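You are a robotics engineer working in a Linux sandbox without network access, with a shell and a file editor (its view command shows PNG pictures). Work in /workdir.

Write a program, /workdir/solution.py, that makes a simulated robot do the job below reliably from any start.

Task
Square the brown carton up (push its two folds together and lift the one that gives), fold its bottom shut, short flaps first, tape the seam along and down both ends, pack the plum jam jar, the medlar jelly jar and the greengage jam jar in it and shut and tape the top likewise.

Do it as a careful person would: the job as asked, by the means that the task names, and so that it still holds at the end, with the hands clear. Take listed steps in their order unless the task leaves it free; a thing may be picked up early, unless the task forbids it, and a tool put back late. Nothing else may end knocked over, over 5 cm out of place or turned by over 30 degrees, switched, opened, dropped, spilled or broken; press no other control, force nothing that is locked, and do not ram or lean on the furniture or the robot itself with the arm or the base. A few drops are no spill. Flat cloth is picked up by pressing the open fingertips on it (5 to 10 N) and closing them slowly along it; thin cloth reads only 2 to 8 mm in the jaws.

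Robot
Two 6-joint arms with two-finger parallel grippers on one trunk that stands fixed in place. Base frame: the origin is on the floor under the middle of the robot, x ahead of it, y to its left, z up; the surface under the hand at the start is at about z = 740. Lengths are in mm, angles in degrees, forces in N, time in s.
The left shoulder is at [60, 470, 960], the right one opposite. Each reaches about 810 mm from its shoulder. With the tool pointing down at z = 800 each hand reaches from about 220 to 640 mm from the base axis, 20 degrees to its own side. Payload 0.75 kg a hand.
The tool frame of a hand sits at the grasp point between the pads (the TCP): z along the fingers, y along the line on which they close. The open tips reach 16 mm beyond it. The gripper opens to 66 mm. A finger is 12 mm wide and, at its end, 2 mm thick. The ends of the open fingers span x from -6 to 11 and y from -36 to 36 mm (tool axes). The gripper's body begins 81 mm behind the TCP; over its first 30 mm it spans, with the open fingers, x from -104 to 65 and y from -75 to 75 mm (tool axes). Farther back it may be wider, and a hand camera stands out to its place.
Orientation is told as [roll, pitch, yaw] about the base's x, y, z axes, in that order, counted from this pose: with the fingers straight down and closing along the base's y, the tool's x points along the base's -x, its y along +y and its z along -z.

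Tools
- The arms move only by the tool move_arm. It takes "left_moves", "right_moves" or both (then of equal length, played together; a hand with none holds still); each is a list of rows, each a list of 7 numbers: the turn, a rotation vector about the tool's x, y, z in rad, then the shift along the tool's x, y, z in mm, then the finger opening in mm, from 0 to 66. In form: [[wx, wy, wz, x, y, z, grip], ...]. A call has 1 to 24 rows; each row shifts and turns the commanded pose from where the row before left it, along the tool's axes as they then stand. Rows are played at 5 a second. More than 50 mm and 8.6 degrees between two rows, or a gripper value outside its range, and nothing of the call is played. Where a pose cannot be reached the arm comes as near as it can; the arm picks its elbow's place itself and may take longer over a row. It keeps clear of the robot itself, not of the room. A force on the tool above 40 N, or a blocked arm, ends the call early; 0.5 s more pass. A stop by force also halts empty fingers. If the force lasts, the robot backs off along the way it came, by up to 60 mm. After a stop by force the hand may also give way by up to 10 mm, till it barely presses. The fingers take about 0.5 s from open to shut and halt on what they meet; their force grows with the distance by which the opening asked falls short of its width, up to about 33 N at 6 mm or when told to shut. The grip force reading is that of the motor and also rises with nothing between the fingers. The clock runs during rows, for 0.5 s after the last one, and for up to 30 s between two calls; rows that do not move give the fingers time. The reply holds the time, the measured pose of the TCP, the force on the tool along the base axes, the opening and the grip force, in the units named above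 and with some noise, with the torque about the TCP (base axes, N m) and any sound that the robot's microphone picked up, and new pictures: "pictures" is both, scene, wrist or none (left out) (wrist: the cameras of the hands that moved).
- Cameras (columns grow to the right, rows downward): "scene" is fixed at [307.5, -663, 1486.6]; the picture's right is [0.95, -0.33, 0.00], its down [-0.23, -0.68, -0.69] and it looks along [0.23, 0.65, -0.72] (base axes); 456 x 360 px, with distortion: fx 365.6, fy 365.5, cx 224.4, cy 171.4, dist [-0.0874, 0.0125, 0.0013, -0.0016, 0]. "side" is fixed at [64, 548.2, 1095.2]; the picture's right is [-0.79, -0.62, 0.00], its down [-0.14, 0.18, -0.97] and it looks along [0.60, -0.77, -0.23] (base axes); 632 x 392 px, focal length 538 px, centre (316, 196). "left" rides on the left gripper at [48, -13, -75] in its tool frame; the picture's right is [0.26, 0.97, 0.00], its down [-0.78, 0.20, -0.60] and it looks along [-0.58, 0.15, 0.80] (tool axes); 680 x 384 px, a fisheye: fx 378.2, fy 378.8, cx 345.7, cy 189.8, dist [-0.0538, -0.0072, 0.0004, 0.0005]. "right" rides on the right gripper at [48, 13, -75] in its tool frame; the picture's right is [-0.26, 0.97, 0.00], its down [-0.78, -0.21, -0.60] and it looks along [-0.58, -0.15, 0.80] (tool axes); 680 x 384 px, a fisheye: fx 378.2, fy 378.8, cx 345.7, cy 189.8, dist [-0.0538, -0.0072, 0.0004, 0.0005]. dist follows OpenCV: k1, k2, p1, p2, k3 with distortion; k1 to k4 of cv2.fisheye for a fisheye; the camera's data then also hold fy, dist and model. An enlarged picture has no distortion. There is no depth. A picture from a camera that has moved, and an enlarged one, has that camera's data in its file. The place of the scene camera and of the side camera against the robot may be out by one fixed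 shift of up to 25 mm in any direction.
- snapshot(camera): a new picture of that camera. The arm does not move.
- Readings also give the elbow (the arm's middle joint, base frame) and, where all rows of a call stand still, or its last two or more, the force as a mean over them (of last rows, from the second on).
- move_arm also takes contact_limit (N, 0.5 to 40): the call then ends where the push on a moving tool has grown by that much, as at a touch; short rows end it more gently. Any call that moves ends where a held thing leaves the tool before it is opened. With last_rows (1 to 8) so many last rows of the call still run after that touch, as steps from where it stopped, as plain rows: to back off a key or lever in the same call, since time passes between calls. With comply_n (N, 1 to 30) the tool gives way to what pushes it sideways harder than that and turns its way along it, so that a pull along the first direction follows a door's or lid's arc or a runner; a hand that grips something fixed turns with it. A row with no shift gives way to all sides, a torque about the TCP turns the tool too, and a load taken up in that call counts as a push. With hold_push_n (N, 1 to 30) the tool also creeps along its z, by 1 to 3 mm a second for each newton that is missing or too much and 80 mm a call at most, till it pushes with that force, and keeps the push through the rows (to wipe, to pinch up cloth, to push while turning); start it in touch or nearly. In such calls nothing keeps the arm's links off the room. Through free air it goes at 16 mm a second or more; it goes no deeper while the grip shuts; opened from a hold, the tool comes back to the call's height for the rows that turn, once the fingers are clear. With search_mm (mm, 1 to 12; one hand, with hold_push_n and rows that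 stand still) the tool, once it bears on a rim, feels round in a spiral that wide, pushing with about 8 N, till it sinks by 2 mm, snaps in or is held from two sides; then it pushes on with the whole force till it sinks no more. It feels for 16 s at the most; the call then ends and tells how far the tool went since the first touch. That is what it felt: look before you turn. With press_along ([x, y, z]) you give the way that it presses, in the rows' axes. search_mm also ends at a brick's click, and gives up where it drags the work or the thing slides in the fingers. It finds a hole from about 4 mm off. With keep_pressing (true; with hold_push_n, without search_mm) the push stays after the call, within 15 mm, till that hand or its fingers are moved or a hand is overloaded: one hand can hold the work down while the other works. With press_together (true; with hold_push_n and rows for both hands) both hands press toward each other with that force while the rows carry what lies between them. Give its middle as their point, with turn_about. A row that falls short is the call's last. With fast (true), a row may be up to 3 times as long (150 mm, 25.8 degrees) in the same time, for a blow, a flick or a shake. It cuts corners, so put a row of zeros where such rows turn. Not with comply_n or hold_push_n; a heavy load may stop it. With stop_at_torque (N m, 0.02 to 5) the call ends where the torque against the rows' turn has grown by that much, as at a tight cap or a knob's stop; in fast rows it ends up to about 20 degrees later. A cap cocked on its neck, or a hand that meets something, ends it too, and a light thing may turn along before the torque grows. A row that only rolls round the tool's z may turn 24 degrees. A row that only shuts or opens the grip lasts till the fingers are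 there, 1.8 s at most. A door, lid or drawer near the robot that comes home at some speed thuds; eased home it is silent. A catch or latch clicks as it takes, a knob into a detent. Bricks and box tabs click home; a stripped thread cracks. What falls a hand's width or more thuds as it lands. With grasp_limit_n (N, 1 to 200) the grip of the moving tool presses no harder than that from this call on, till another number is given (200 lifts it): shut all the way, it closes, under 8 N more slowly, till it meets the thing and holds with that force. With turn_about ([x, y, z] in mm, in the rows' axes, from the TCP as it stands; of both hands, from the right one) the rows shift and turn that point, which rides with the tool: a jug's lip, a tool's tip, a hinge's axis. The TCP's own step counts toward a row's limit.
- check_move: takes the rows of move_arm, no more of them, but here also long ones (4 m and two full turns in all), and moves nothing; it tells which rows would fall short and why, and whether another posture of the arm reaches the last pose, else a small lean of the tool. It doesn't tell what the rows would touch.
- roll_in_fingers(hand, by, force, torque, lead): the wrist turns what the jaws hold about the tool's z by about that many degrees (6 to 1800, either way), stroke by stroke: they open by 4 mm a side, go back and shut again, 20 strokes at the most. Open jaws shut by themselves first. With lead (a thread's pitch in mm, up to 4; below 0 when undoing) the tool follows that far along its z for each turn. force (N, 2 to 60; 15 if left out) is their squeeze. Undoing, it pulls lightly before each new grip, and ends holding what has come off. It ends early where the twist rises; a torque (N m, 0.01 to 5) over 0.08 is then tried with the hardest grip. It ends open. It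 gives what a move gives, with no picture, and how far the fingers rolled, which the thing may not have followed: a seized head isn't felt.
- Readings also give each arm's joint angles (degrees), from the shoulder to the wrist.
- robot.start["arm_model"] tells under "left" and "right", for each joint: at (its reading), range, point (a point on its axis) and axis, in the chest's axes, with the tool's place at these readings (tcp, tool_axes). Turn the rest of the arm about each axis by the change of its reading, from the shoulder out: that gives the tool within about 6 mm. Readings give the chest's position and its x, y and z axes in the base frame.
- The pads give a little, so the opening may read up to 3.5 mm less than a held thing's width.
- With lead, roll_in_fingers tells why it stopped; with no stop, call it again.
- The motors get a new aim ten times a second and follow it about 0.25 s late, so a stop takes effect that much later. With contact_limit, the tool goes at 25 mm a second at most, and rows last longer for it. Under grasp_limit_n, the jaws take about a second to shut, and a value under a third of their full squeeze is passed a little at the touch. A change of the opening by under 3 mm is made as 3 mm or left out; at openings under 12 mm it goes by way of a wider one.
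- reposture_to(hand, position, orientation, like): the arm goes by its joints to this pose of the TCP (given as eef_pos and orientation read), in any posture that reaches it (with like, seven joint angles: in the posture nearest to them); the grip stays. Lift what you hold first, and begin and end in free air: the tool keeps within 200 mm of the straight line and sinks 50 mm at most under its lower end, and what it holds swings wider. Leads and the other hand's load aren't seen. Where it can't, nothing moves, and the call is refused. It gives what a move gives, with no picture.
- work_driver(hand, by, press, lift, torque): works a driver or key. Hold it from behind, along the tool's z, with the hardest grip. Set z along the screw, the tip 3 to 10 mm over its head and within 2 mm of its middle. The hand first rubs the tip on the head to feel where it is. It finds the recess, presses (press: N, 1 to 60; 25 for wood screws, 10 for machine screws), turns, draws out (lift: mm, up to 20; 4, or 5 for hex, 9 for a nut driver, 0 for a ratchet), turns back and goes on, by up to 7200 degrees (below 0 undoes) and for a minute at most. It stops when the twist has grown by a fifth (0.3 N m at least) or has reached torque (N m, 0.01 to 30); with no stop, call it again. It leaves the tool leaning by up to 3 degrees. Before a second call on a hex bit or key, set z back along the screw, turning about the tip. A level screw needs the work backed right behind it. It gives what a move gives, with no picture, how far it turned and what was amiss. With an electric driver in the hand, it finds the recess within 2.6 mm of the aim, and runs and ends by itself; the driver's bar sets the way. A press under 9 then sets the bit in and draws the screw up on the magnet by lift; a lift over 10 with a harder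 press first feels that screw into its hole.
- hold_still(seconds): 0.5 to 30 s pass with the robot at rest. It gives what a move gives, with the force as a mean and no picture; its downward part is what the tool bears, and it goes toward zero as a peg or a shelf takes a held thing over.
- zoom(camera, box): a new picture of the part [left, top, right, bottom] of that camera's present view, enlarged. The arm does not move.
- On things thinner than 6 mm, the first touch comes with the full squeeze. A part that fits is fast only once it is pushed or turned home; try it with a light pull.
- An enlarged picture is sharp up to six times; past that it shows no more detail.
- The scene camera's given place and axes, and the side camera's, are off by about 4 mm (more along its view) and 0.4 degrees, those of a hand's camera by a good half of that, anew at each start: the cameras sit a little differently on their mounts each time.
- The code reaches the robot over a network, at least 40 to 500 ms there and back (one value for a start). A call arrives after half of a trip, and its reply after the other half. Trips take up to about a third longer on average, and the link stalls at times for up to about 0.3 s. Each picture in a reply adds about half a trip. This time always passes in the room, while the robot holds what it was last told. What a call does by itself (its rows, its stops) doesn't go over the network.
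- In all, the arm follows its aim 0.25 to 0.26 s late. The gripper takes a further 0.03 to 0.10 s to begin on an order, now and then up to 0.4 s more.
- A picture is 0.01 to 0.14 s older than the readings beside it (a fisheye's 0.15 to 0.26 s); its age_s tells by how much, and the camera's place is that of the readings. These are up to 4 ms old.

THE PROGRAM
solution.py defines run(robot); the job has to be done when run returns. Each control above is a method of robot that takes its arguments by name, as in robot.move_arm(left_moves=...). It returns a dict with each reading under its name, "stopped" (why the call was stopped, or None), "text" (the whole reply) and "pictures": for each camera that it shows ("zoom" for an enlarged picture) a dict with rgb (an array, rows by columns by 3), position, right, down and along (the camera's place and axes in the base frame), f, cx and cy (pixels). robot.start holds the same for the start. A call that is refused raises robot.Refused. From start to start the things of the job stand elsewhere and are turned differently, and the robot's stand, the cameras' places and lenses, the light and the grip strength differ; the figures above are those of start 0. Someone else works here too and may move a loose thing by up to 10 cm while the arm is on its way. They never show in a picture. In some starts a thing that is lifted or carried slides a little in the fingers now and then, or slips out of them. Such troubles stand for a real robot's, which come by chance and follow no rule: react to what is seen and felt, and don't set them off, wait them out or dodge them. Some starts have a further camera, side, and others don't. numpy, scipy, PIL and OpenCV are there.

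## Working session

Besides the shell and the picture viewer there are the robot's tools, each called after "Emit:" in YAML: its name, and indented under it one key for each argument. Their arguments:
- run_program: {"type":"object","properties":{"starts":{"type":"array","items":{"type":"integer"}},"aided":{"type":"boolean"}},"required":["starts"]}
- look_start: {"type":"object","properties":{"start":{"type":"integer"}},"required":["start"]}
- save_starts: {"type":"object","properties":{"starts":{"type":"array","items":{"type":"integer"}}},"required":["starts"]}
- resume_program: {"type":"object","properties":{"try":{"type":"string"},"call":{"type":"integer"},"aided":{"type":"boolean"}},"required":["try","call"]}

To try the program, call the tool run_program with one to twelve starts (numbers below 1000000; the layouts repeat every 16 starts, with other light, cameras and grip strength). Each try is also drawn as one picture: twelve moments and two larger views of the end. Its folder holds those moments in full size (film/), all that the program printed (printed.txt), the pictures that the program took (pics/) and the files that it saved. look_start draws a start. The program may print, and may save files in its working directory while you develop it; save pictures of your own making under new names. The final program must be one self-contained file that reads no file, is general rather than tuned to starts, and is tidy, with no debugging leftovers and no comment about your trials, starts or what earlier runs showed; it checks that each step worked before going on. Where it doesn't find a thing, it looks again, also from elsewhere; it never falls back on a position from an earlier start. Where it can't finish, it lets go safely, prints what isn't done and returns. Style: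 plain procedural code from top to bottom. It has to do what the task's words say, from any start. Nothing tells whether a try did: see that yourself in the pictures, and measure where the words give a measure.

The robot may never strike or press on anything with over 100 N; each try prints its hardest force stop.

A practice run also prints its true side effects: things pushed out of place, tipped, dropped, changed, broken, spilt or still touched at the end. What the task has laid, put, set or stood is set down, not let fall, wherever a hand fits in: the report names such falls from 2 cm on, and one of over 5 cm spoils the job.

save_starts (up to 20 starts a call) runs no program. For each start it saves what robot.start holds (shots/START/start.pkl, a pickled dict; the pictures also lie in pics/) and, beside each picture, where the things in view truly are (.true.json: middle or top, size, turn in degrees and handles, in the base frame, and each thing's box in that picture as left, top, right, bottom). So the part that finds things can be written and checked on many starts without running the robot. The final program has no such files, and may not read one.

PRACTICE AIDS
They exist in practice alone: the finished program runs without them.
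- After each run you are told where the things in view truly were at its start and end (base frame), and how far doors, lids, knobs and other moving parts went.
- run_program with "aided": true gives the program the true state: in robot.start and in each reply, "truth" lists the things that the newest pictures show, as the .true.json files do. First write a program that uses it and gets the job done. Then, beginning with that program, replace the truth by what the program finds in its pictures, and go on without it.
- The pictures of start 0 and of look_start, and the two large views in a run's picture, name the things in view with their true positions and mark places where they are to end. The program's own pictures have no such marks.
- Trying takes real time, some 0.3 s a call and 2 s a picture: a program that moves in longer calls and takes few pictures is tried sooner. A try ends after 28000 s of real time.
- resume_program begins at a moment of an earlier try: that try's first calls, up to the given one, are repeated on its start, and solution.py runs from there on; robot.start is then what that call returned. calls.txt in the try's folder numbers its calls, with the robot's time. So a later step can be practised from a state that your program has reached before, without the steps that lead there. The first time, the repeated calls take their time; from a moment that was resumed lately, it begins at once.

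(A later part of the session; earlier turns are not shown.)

View /workdir/v/a.png

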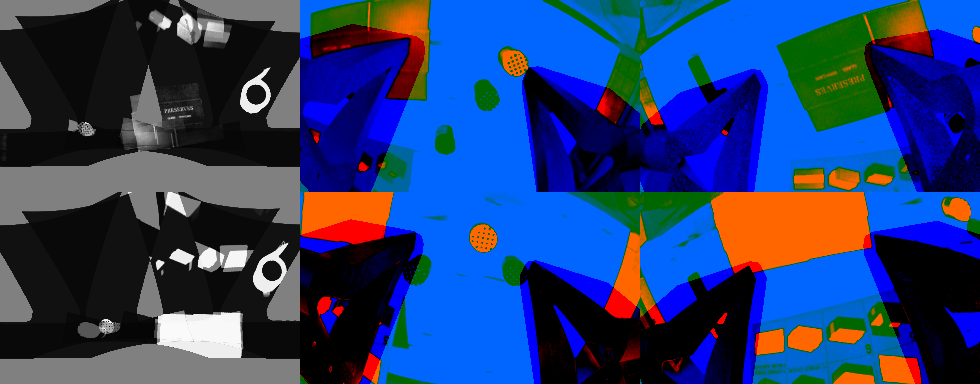

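```bash
cd /workdir; wc -l src/*.py dev/*.py
```

```text
   202 src/a_base.py
   278 src/b_motion.py
   381 src/c_vision.py
    66 src/d_looking.py
    85 src/e_box.py
    87 src/f_flaps.py
    77 src/g_jars.py
   188 src/h_tape.py
    18 dev/e1.py
    18 dev/e10.py
    23 dev/e11.py
    15 dev/e12.py
    22 dev/e13.py
    23 dev/e14.py
    36 dev/e15.py
    27 dev/e16.py
    41 dev/e17.py
    25 dev/e2.py
    19 dev/e3.py
    15 dev/e4.py
     6 dev/e5.py
     4 dev/e6.py
     8 dev/e6b.py
    17 dev/e7.py
    24 dev/e8.py
    18 dev/e9.py
    35 dev/fake.py
    63 dev/h.py
    11 dev/lib.py
   299 dev/lib0.py
     8 dev/mk.py
    11 dev/mont.py
    16 dev/off.py
    14 dev/ortho.py
    78 dev/vis.py
    11 dev/x1.py
     8 dev/x10.py
    11 dev/x11.py
    13 dev/x12.py
     6 dev/x13.py
    22 dev/x14.py
    27 dev/x15.py
    13 dev/x16.py
    23 dev/x2.py
    10 dev/x3.py
    35 dev/x4.py
    25 dev/x5.py
    24 dev/x6.py
    19 dev/x7.py
    25 dev/x8.py
    14 dev/x9.py
    11 dev/xb.py
    43 dev/xg.py
    22 dev/xr.py
    14 dev/y1.py
     8 dev/y2.py
     2 dev/y3.py
     3 dev/y4.py
    21 dev/yt.py
  2668 total
```

```bash
cd /workdir; cat src/a_base.py src/b_motion.py
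```

```text
"""Sets up the brown carton, tapes its bottom, packs the three jars and tapes its top.

Lengths are in mm and angles in degrees. A pose is (p, R): the point midway between the
fingertips and the tool's axes as columns, both in the room as the calibrated arms see it.
"""
from types import SimpleNamespace

import cv2
import numpy as np
from scipy.optimize import least_squares
from scipy.spatial import ConvexHull
from scipy.spatial.transform import Rotation

X, Y, Z, STILL = np.eye(4, 3)
HANDS = ("left", "right")
OTHER = {"left": "right", "right": "left"}
SIDE = {"left": 1, "right": -1}
TABLE = 740.0

# What the program knows as it goes: the robot, its last reply, the calibration, the things.
S = SimpleNamespace()


class Trouble(Exception):
    """A step did not work."""


# ---------------------------------------------------------------- geometry

CROSS = np.cross(np.eye(3), np.eye(3)[:, None]).reshape(3, 9)


def vec(*values):
    return np.array(values, float)


def norm(v):
    return np.sqrt(np.square(v).sum(-1))


def unit(v):
    return v / norm(v)[..., None]


def level(v):
    return v * vec(1, 1, 0)


def sin(a):
    return np.sin(np.radians(a))


def cos(a):
    return np.cos(np.radians(a))


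def azimuth(v):
    return np.degrees(np.arctan2(v[1], v[0]))


def wrap(a, period=360):
    return (a + period / 2) % period - period / 2


def turn(w):
    """The rotation matrices of rotation vectors in degrees."""
    angle = norm(w)[..., None, None] + 1e-12
    K = (w @ CROSS).reshape(w.shape[:-1] + (3, 3)) / angle
    return np.eye(3) + sin(angle) * K + (1 - cos(angle)) * K @ K


def turn_of(R):
    return Rotation.from_matrix(R).as_rotvec(degrees=True)


def heading(a):
    return vec(cos(a), sin(a), 0)


def tool_axes(z, x):
    """The tool's axes with the fingers along z and the camera as nearly toward x as can be."""
    z = unit(z)
    x = unit(x - z * (x @ z))
    return np.column_stack([x, np.cross(z, x), z])


def leaning(toward, tilt, camera):
    """The tool's axes, leaning by tilt from upright so that the hand lies toward a level direction."""
    return tool_axes(-toward * sin(tilt) - Z * cos(tilt), camera)


def moved(pose, shift):
    return pose[0] + shift, pose[1]


def between(a, b, share):
    return a[0] + (b[0] - a[0]) * share, turn(turn_of(b[1] @ a[1].T) * share) @ a[1]


def block_distance(points, block):
    """Signed distances of points from a block, given as (middle, axes, half sizes)."""
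    middle, axes, half = block
    d = np.abs((points - middle) @ axes) - half
    return norm(np.maximum(d, 0)) + np.minimum(d.max(-1), 0)


# ---------------------------------------------------------------- the arms' model

SHOULDER = {"left": vec(60, 470, 960), "right": vec(60, -470, 960)}
UPPER_ARM, FOREARM, WRIST_TO_TCP, TCP_TO_TIP = vec(60, 0, 300), 300.0, 199.8, vec(2.5, 0, 16)
JOINT_LOW, JOINT_HIGH = vec(-175, -104, 20, -175, -105, -175), vec(175, 70, 178, 175, 126, 175)
TOOL_DOWN = np.diag([-1., 1., -1.])
DECK = (vec(-110, 0, 803), np.eye(3), vec(300, 700, 30))

# Balls (x, y, z from the tips in tool axes, radius) that fill a finger and the rest of the hand.
FINGER_BALLS = np.array([(3, 1, -3, 3), (-3, 1, -3, 3), (0, 4, -14, 7), (8, 8, -30, 8), (-8, 8, -30, 8),
                         (15, 12, -48, 10), (-15, 12, -48, 10), (16, 15, -70, 13), (-16, 15, -70, 13)], float)
HAND_BALLS = np.array([(-2, y, -106, 23) for y in (-55, -20, 20, 55)] + [
    (-89, -8, -133, 27), (-89, 8, -133, 27), (-47, 0, -128, 20), (-2, 0, -146, 36), (-2, 0, -186, 34),
    (-2, 0, -216, 36), (52, 13, -94, 14), (33, 13, -98, 9)], float)


def links(hand, q):
    """TCP, tool axes, elbow and wrist of an ideal arm at joint angles q, or at each row of them."""
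    q1, q2, q3, q4, q5, q6 = np.moveaxis(q, -1, 0)[..., None]
    s = -SIDE[hand]
    R = turn(Z * s * q1)
    elbow = SHOULDER[hand] + R @ turn(Y * q2) @ UPPER_ARM
    R = R @ turn(Y * (q2 + q3 - 90))
    wrist = elbow + R[..., 0] * FOREARM
    R = R @ turn(X * s * q4) @ turn(Y * q5) @ turn(X * s * q6) @ turn(Y * 90)
    return wrist + R[..., 2] * WRIST_TO_TCP, R, elbow, wrist


def ideal_joints(hand, tcp, R, flip):
    """Joint angles of an ideal arm for a pose, and the mm by which it is too short. flip: sign of joint 5."""
    s = -SIDE[hand]
    w = tcp - R[:, 2] * WRIST_TO_TCP - SHOULDER[hand]
    a, b = norm(UPPER_ARM), FOREARM
    d = np.clip(norm(w), 30, a + b - 1)
    crank = np.degrees(np.arctan2(UPPER_ARM[0], UPPER_ARM[2]))
    q2 = np.degrees(np.arctan2(norm(w[:2]), w[2]) - np.arccos((a * a + d * d - b * b) / (2 * a * d))) - crank
    q3 = 180 - np.degrees(np.arccos((a * a + b * b - d * d) / (2 * a * b))) + crank
    M = (turn(Z * azimuth(w)) @ turn(Y * (q2 + q3 - 90))).T @ R @ turn(Y * -90)
    q5 = flip * np.degrees(np.arccos(np.clip(M[0, 0], -1, 1)))
    q4, q6 = azimuth(flip * vec(-M[2, 0], M[1, 0])), azimuth(flip * vec(M[0, 2], M[0, 1]))
    return vec(s * azimuth(w), q2, q3, s * q4, q5, s * q6), norm(w) - d


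def true_pose(hand, q, errors=None):
    """Where the fingertips are at joint readings q.

    An arm's errors are three rows: joint offsets, the shift and turn of its base, those of its camera.
    """
    errors = S.errors[hand] if errors is None else errors
    tcp, R = links(hand, q + errors[0])[:2]
    W = turn(errors[1, 3:])
    return SHOULDER[hand] + (tcp + R @ TCP_TO_TIP - SHOULDER[hand]) @ W.T + errors[1, :3], W @ R


def joints_for(hand, pose, flip):
    """Joint readings that put the fingertips at a pose, and the room left to the nearest limit."""
    errors = S.errors[hand]
    W = turn(errors[1, 3:]).T
    tcp = SHOULDER[hand] + W @ (pose[0] - pose[1] @ TCP_TO_TIP - errors[1, :3] - SHOULDER[hand])
    q, short = ideal_joints(hand, tcp, W @ pose[1], flip)
    q = q - errors[0]
    return q, min((q - JOINT_LOW).min(), (JOINT_HIGH - q).min(), flip * q[4] - 3) - abs(short)


def flip_of(q):
    return 1 if q[4] >= 0 else -1


def carried(balls, pose):
    """Balls given in tool axes, in the room."""
    centres = balls[:, :3] @ np.swapaxes(pose[1], -1, -2) + pose[0][..., None, :]
    return np.concatenate([centres, np.broadcast_to(balls[:, 3:], centres.shape[:-1] + (1,))], -1)


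def hand_balls(hand, opening):
    finger = FINGER_BALLS + vec(0, opening / 2, 0, 0)
    return np.vstack([finger, finger * vec(1, -1, 1, 1), HAND_BALLS * vec(1, -SIDE[hand], 1, 1)])


def arm_balls(hand, q, opening):
    """Balls that fill the fingers, the hand, the arm and what it carries."""
    _, _, elbow, wrist = links(hand, q + S.errors[hand][0])
    arm = [wrist + (elbow - wrist) * t for t in np.linspace(.12, 1, 7)]
    arm = np.stack(arm + [elbow + (SHOULDER[hand] - elbow) * t for t in (.2, .4, .6)], -2)
    pose = true_pose(hand, q)
    return np.concatenate([carried(hand_balls(hand, opening), pose), np.insert(arm, 3, 34, -1),
                           carried(S.load[hand], pose)], -2)


def ball_gap(a, b):
    return (norm(a[..., None, :3] - b[..., None, :, :3]) - a[..., None, 3] - b[..., None, :, 3]).min((-1, -2))


def block_gap(balls, blocks):
    return np.min([(block_distance(balls[..., :3], b) - balls[..., 3]).min(-1) for b in blocks], 0)


# ---------------------------------------------------------------- readings

def read_pose(reply, hand):
    """The TCP's pose as the motors tell it."""
    R = Rotation.from_euler("xyz", reply[hand + "_orientation"], degrees=True).as_matrix() @ TOOL_DOWN
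    return np.array(reply[hand + "_eef_pos"], float), R


def read_joints(reply, hand):
    coarse = np.delete(np.array(reply[hand + "_joint angles"], float), 2)
    fine = ideal_joints(hand, *read_pose(reply, hand), flip_of(coarse))[0]
    return np.r_[np.clip(fine[:3], coarse[:3] - .05, coarse[:3] + .05), coarse[3:]]


def take(reply):
    S.reply = reply
    S.joints = {hand: read_joints(reply, hand) for hand in HANDS}
    return reply


def where(hand):
    return true_pose(hand, S.joints[hand])


def aimed(hand):
    return true_pose(hand, S.aim[hand])


def lag(hand):
    """How far the fingertips are from where they are told to be."""
    return where(hand)[0] - aimed(hand)[0]


def width(hand):
    return S.reply[hand + "_gripper_width"]


def wait(seconds):
    take(S.robot.hold_still(seconds=seconds))


# ---------------------------------------------------------------- moving

JOINT_FRICTION, JOINT_STIFFNESS = vec(.1, .55, .45, .28, .22, .17), vec(1.25, 4.6, 4, 1.2, 1.2, .2)
NOTHING, NOWHERE = np.zeros((0, 4)), np.zeros((1, 4))


def strain(hand, q, force, point):
    """How far the joints must be ordered on to exert a force at a point given in tool axes."""
    p, R = true_pose(hand, q + np.eye(7, 6) * .1)
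    places = p + R @ point
    return (places[:6] - places[6]) @ force / np.radians(.1) / 1000 / JOINT_STIFFNESS


def command_for(hand, q):
    """The order that brings the joints to q in spite of their friction, their sag and what they bear."""
    S.lead[hand] = np.clip(S.lead[hand] + (q - S.aim[hand]) / .2, -1, 1)
    S.aim[hand] = q
    sag = vec(0, .7 * sin(q[1] + 11) + .9 * sin(q[1] + q[2]) - .35, .45 * sin(q[1] + q[2]), 0, 0, 0)
    if S.weight[hand]:
        sag -= strain(hand, q, Z * S.weight[hand], S.load[hand][:, :3].mean(0))
    return q + S.lead[hand] * JOINT_FRICTION + S.trim[hand] - sag + strain(hand, q, S.push[hand], S.point[hand])


def start_afresh(hand):
    """Takes the place where the arm stands as its aim."""
    S.aim[hand], S.command[hand] = S.joints[hand], links(hand, S.joints[hand])[:2]
    S.lead[hand], S.trim[hand], S.push[hand], S.unsure[hand] = np.zeros(6), np.zeros(6), STILL, True


def reposture(hand, q):
    tcp, R = links(hand, q)[:2]
    angles = Rotation.from_matrix(R @ TOOL_DOWN).as_euler("xyz", degrees=True)
    take(S.robot.reposture_to(hand=hand, position=tcp.tolist(), orientation=angles.tolist(), like=np.insert(q, 2, 0).tolist()))
    S.aim[hand], S.command[hand], S.unsure[hand] = q, (tcp, R), False


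def play(track, **options):
    """Plays a track: for each row, by hand, joint angles, an opening and a push. Tells whether it ran to its end."""
    rows = {hand: [] for hand in track[0]}
    for step in track:
        old = dict(S.command)
        for hand, (q, S.opening[hand], S.push[hand]) in step.items():
            S.command[hand] = links(hand, command_for(hand, q))[:2]
        parts = int(max(max(norm(S.command[h][0] - old[h][0]) / 49, norm(turn_of(S.command[h][1] @ old[h][1].T)) / 8.4)
                        for h in step)) + 1
        for hand in step:
            poses = [between(old[hand], S.command[hand], k / parts) for k in range(parts + 1)]
            rows[hand] += [[*np.radians(turn_of(a[1].T @ b[1])).tolist(), *((b[0] - a[0]) @ a[1]).tolist(), float(S.opening[hand])]
                           for a, b in zip(poses, poses[1:])]
    count = len(next(iter(rows.values())))
    for part in np.array_split(np.arange(count), (count + 23) // 24):
        reply = take(S.robot.move_arm(**{h + "_moves": [r[i] for i in part] for h, r in rows.items()}, **options))
        if reply["stopped"] or "out of reach" in reply["text"]:
            note("STOP", reply["stopped"] or [t for t in reply["text"].split("\n") if "out of reach" in t])  #D
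            for hand in HANDS if reply["stopped"] else rows:
                start_afresh(hand)
            return False
    return True


def goal(hand, pose=None, opening=None, push=None):
    """A waypoint: a hand's pose, opening and the force that it exerts. What is left out stays."""
    return {hand: (pose, opening, push)}


def glide(*waypoints, speed=20, spin=5, **options):
    """Moves the fingertips along straight lines. speed and spin are the most mm and degrees of a row."""
    hands = [h for h in HANDS if any(h in w for w in waypoints)]
    now, track = {h: (aimed(h), S.opening[h], S.push[h]) for h in hands}, []
    for waypoint in waypoints:
        then = {h: [old if new is None else new for old, new in zip(now[h], waypoint.get(h, now[h]))] for h in hands}
        count = int(max(max(norm(then[h][0][0] - now[h][0][0]) / speed, norm(then[h][2] - now[h][2]) / 2.5,
                            norm(turn_of(then[h][0][1] @ now[h][0][1].T)) / spin) for h in hands) + .99)
        for share in np.linspace(0, 1, max(count, 1) + 1)[1:]:
            found = {h: joints_for(h, between(now[h][0], then[h][0], share), flip_of(S.aim[h])) for h in hands}
            last = {h: track[-1][h][0] if track else S.aim[h] for h in hands}
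            if any(room < 0 or np.abs(q - last[h]).max() > 90 for h, (q, room) in found.items()):
                note("REACH", found)  #D
                raise Trouble("a move is out of the arm's reach")
            track.append({h: (found[h][0], then[h][1], now[h][2] + (then[h][2] - now[h][2]) * share) for h in hands})
        now = then
    return play(track, **options)


def go(hand, *poses, **options):
    return glide(*[goal(hand, pose) for pose in poses], **options)


def shift(hand, by, **options):
    return go(hand, moved(aimed(hand), by), **options)


def grip(hand, opening, **options):
    return glide(*[goal(hand, opening=opening)] * 2, **options)


def correct(hand, most, gain=.9, way=None):
    """Trims a hand's orders by what it falls short of its aim, but not the way it pushes. Returns that, in mm."""
    p, R = where(hand)
    way = S.push[hand] / (norm(S.push[hand]) + 1e-9) if way is None else way
    off = lag(hand) + (R - aimed(hand)[1]) @ S.point[hand]
    short = S.aim[hand] - joints_for(hand, (p - way * (off @ way), R), flip_of(S.aim[hand]))[0]
    off = norm(off - way * (off @ way))
    if off > 1.5:
        S.trim[hand] = np.clip(S.trim[hand] + short * gain, -most, most)
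        S.lead[hand] = np.clip(S.lead[hand] + short / .1, -1, 1)
    return off


def settle(*hands, most=2):
    """Trims the orders, by at most so many degrees, till the hands stand where they are aimed."""
    for _ in range(3):
        off = [goal(h) for h in hands if correct(h, most) > 1.5]
        if not off:
            return
        glide(*[dict(item for waypoint in off for item in waypoint.items())] * 2)


def slacken(*hands):
    for hand in hands:
        S.trim[hand] = np.zeros(6)


def force_through(*waypoints, **options):
    """Moves along waypoints against a load, trimming the orders at each."""
    for waypoint in waypoints:
        if not glide(waypoint, **options):
            return False
        for hand in waypoint:
            correct(hand, vec(7, 3, 3, 4, 6, 4), .7)
    return True


# ---------------------------------------------------------------- finding a way

FIXED = [DECK, (vec(0, 0, TABLE - 50), np.eye(3), vec(2000, 2000, 50)), (vec(-220, 0, 1200), np.eye(3), vec(110, 150, 400))] + [
    (p - Z * 60, np.eye(3), vec(60, 80, 80)) for p in SHOULDER.values()]
PACE = vec(6, 5, 6, 9, 8, 12)
REST = vec(10, -25, 85, 0, 95, 10)


def obstacles(*but):
    return FIXED + [block for name, blocks in S.things.items() if name not in but for block in blocks]


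def clearance(hand, q, opening, blocks, other=None):
    """The gap between an arm at q and the blocks or the other arm."""
    balls = arm_balls(hand, q, opening)
    other = arm_balls(OTHER[hand], S.aim[OTHER[hand]], S.opening[OTHER[hand]]) if other is None else other
    return np.minimum(block_gap(balls, blocks), ball_gap(balls, other) - 12)


def joint_line(a, b, pace=PACE):
    return np.linspace(a, b, int(np.abs((b - a) / pace).max()) + 2)[1:]


def find_way(hand, goal, opening):
    """Corners of a free path of the joints, found by growing two random trees toward each other."""
    blocks, start = obstacles(), S.aim[hand]
    ends = np.array([start, goal])
    snug = np.minimum(clearance(hand, ends, opening, blocks), 22) - 2

    def free(a, b):
        q = joint_line(a, b, PACE / 4)
        away = np.abs((q[:, None] - ends) / PACE).max(-1)
        return (clearance(hand, q, opening, blocks) > np.minimum((snug + 4 * away).min(1), 20)).all()

    trees, random = [[[start]], [[goal]]], np.random.default_rng(1)
    way = [start, goal] if free(start, goal) else None
    for attempt in range(1500):
        if way:
            break
        mine, theirs = trees[attempt % 2], trees[1 - attempt % 2]
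        middle = start + (goal - start) * random.random()
        target = middle + (REST - middle) * random.random() * vec(1, 1, 1, .3, .3, .3) + random.normal(size=6) * PACE * 3
        branch = min(mine, key=lambda b: norm((b[-1] - target) / PACE))
        new = joint_line(branch[-1], np.clip(target, JOINT_LOW + 4, JOINT_HIGH - 4), PACE * random.uniform(1, 6))[0]
        if abs(new[4]) > 12 and free(branch[-1], new):
            mine.append(branch + [new])
            other = min(theirs, key=lambda b: norm((b[-1] - new) / PACE))
            if free(new, other[-1]):
                way = (mine[-1] + other[::-1])[::1 if attempt % 2 == 0 else -1]
    if not way:
        raise Trouble("no free way for the %s arm" % hand)
    corners = [0]
    while corners[-1] < len(way) - 1:
        here = corners[-1]
        corners.append(next(k for k in range(len(way) - 1, here, -1) if k == here + 1 or free(way[here], way[k])))
    return [way[k] for k in corners]


def travel(hand, q, opening=None, pace=1.0):
    """Takes an arm through free air to joint angles q."""
    opening = S.opening[hand] if opening is None else opening
    for _ in range(2):
        if S.unsure[hand]:
            reposture(hand, S.joints[hand])
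        S.trim[hand] = np.zeros(6)
        corners = find_way(hand, q, max(opening, S.opening[hand]))
        steps = np.vstack([joint_line(a, b, PACE * pace) for a, b in zip(corners, corners[1:])])
        steps = steps[np.abs(steps[:, 4]) > min(6, abs(q[4]) - .1)]
        flips = np.flatnonzero(np.diff(np.sign(np.r_[S.aim[hand][4], steps[:, 4]])))
        for k, part in enumerate(np.split(steps, flips)):
            if k:
                reposture(hand, part[0])
            if len(part) and not play([{hand: (step, opening, STILL)} for step in part]):
                break
        else:
            return
    raise Trouble("the %s arm was stopped on its way" % hand)


def rest(*hands):
    for hand in hands:
        travel(hand, REST)


def posture(hand, ways, opening=66, but=(), other=None):
    """Of several ways, each a list of poses, the one that the arm follows with most room.

    Returns its number and the joint angles at its first pose.
    """
    best, blocks = (-1e9, None, None), [b for b in obstacles(*but) if b is not FIXED[1]]
    for number, poses in enumerate(ways):
        for flip in (1, -1):
            q, room = map(np.array, zip(*[joints_for(hand, pose, flip) for pose in poses]))
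            if room.min() < 1 or np.abs(np.diff(q, axis=0)).max(initial=0) > 100:
                continue
            gap = clearance(hand, q, opening, blocks, other).min()
            score = min(room.min(), 15) + 2 * min(gap, 12) - .01 * np.abs(q[0] - S.aim[hand]).sum()
            best = max(best, (score, number, q[0]), key=lambda b: b[0])
    if best[1] is None:
        raise Trouble("the %s arm cannot reach" % hand)
    note("posture", hand, *best)  #D
    return best[1:]
```

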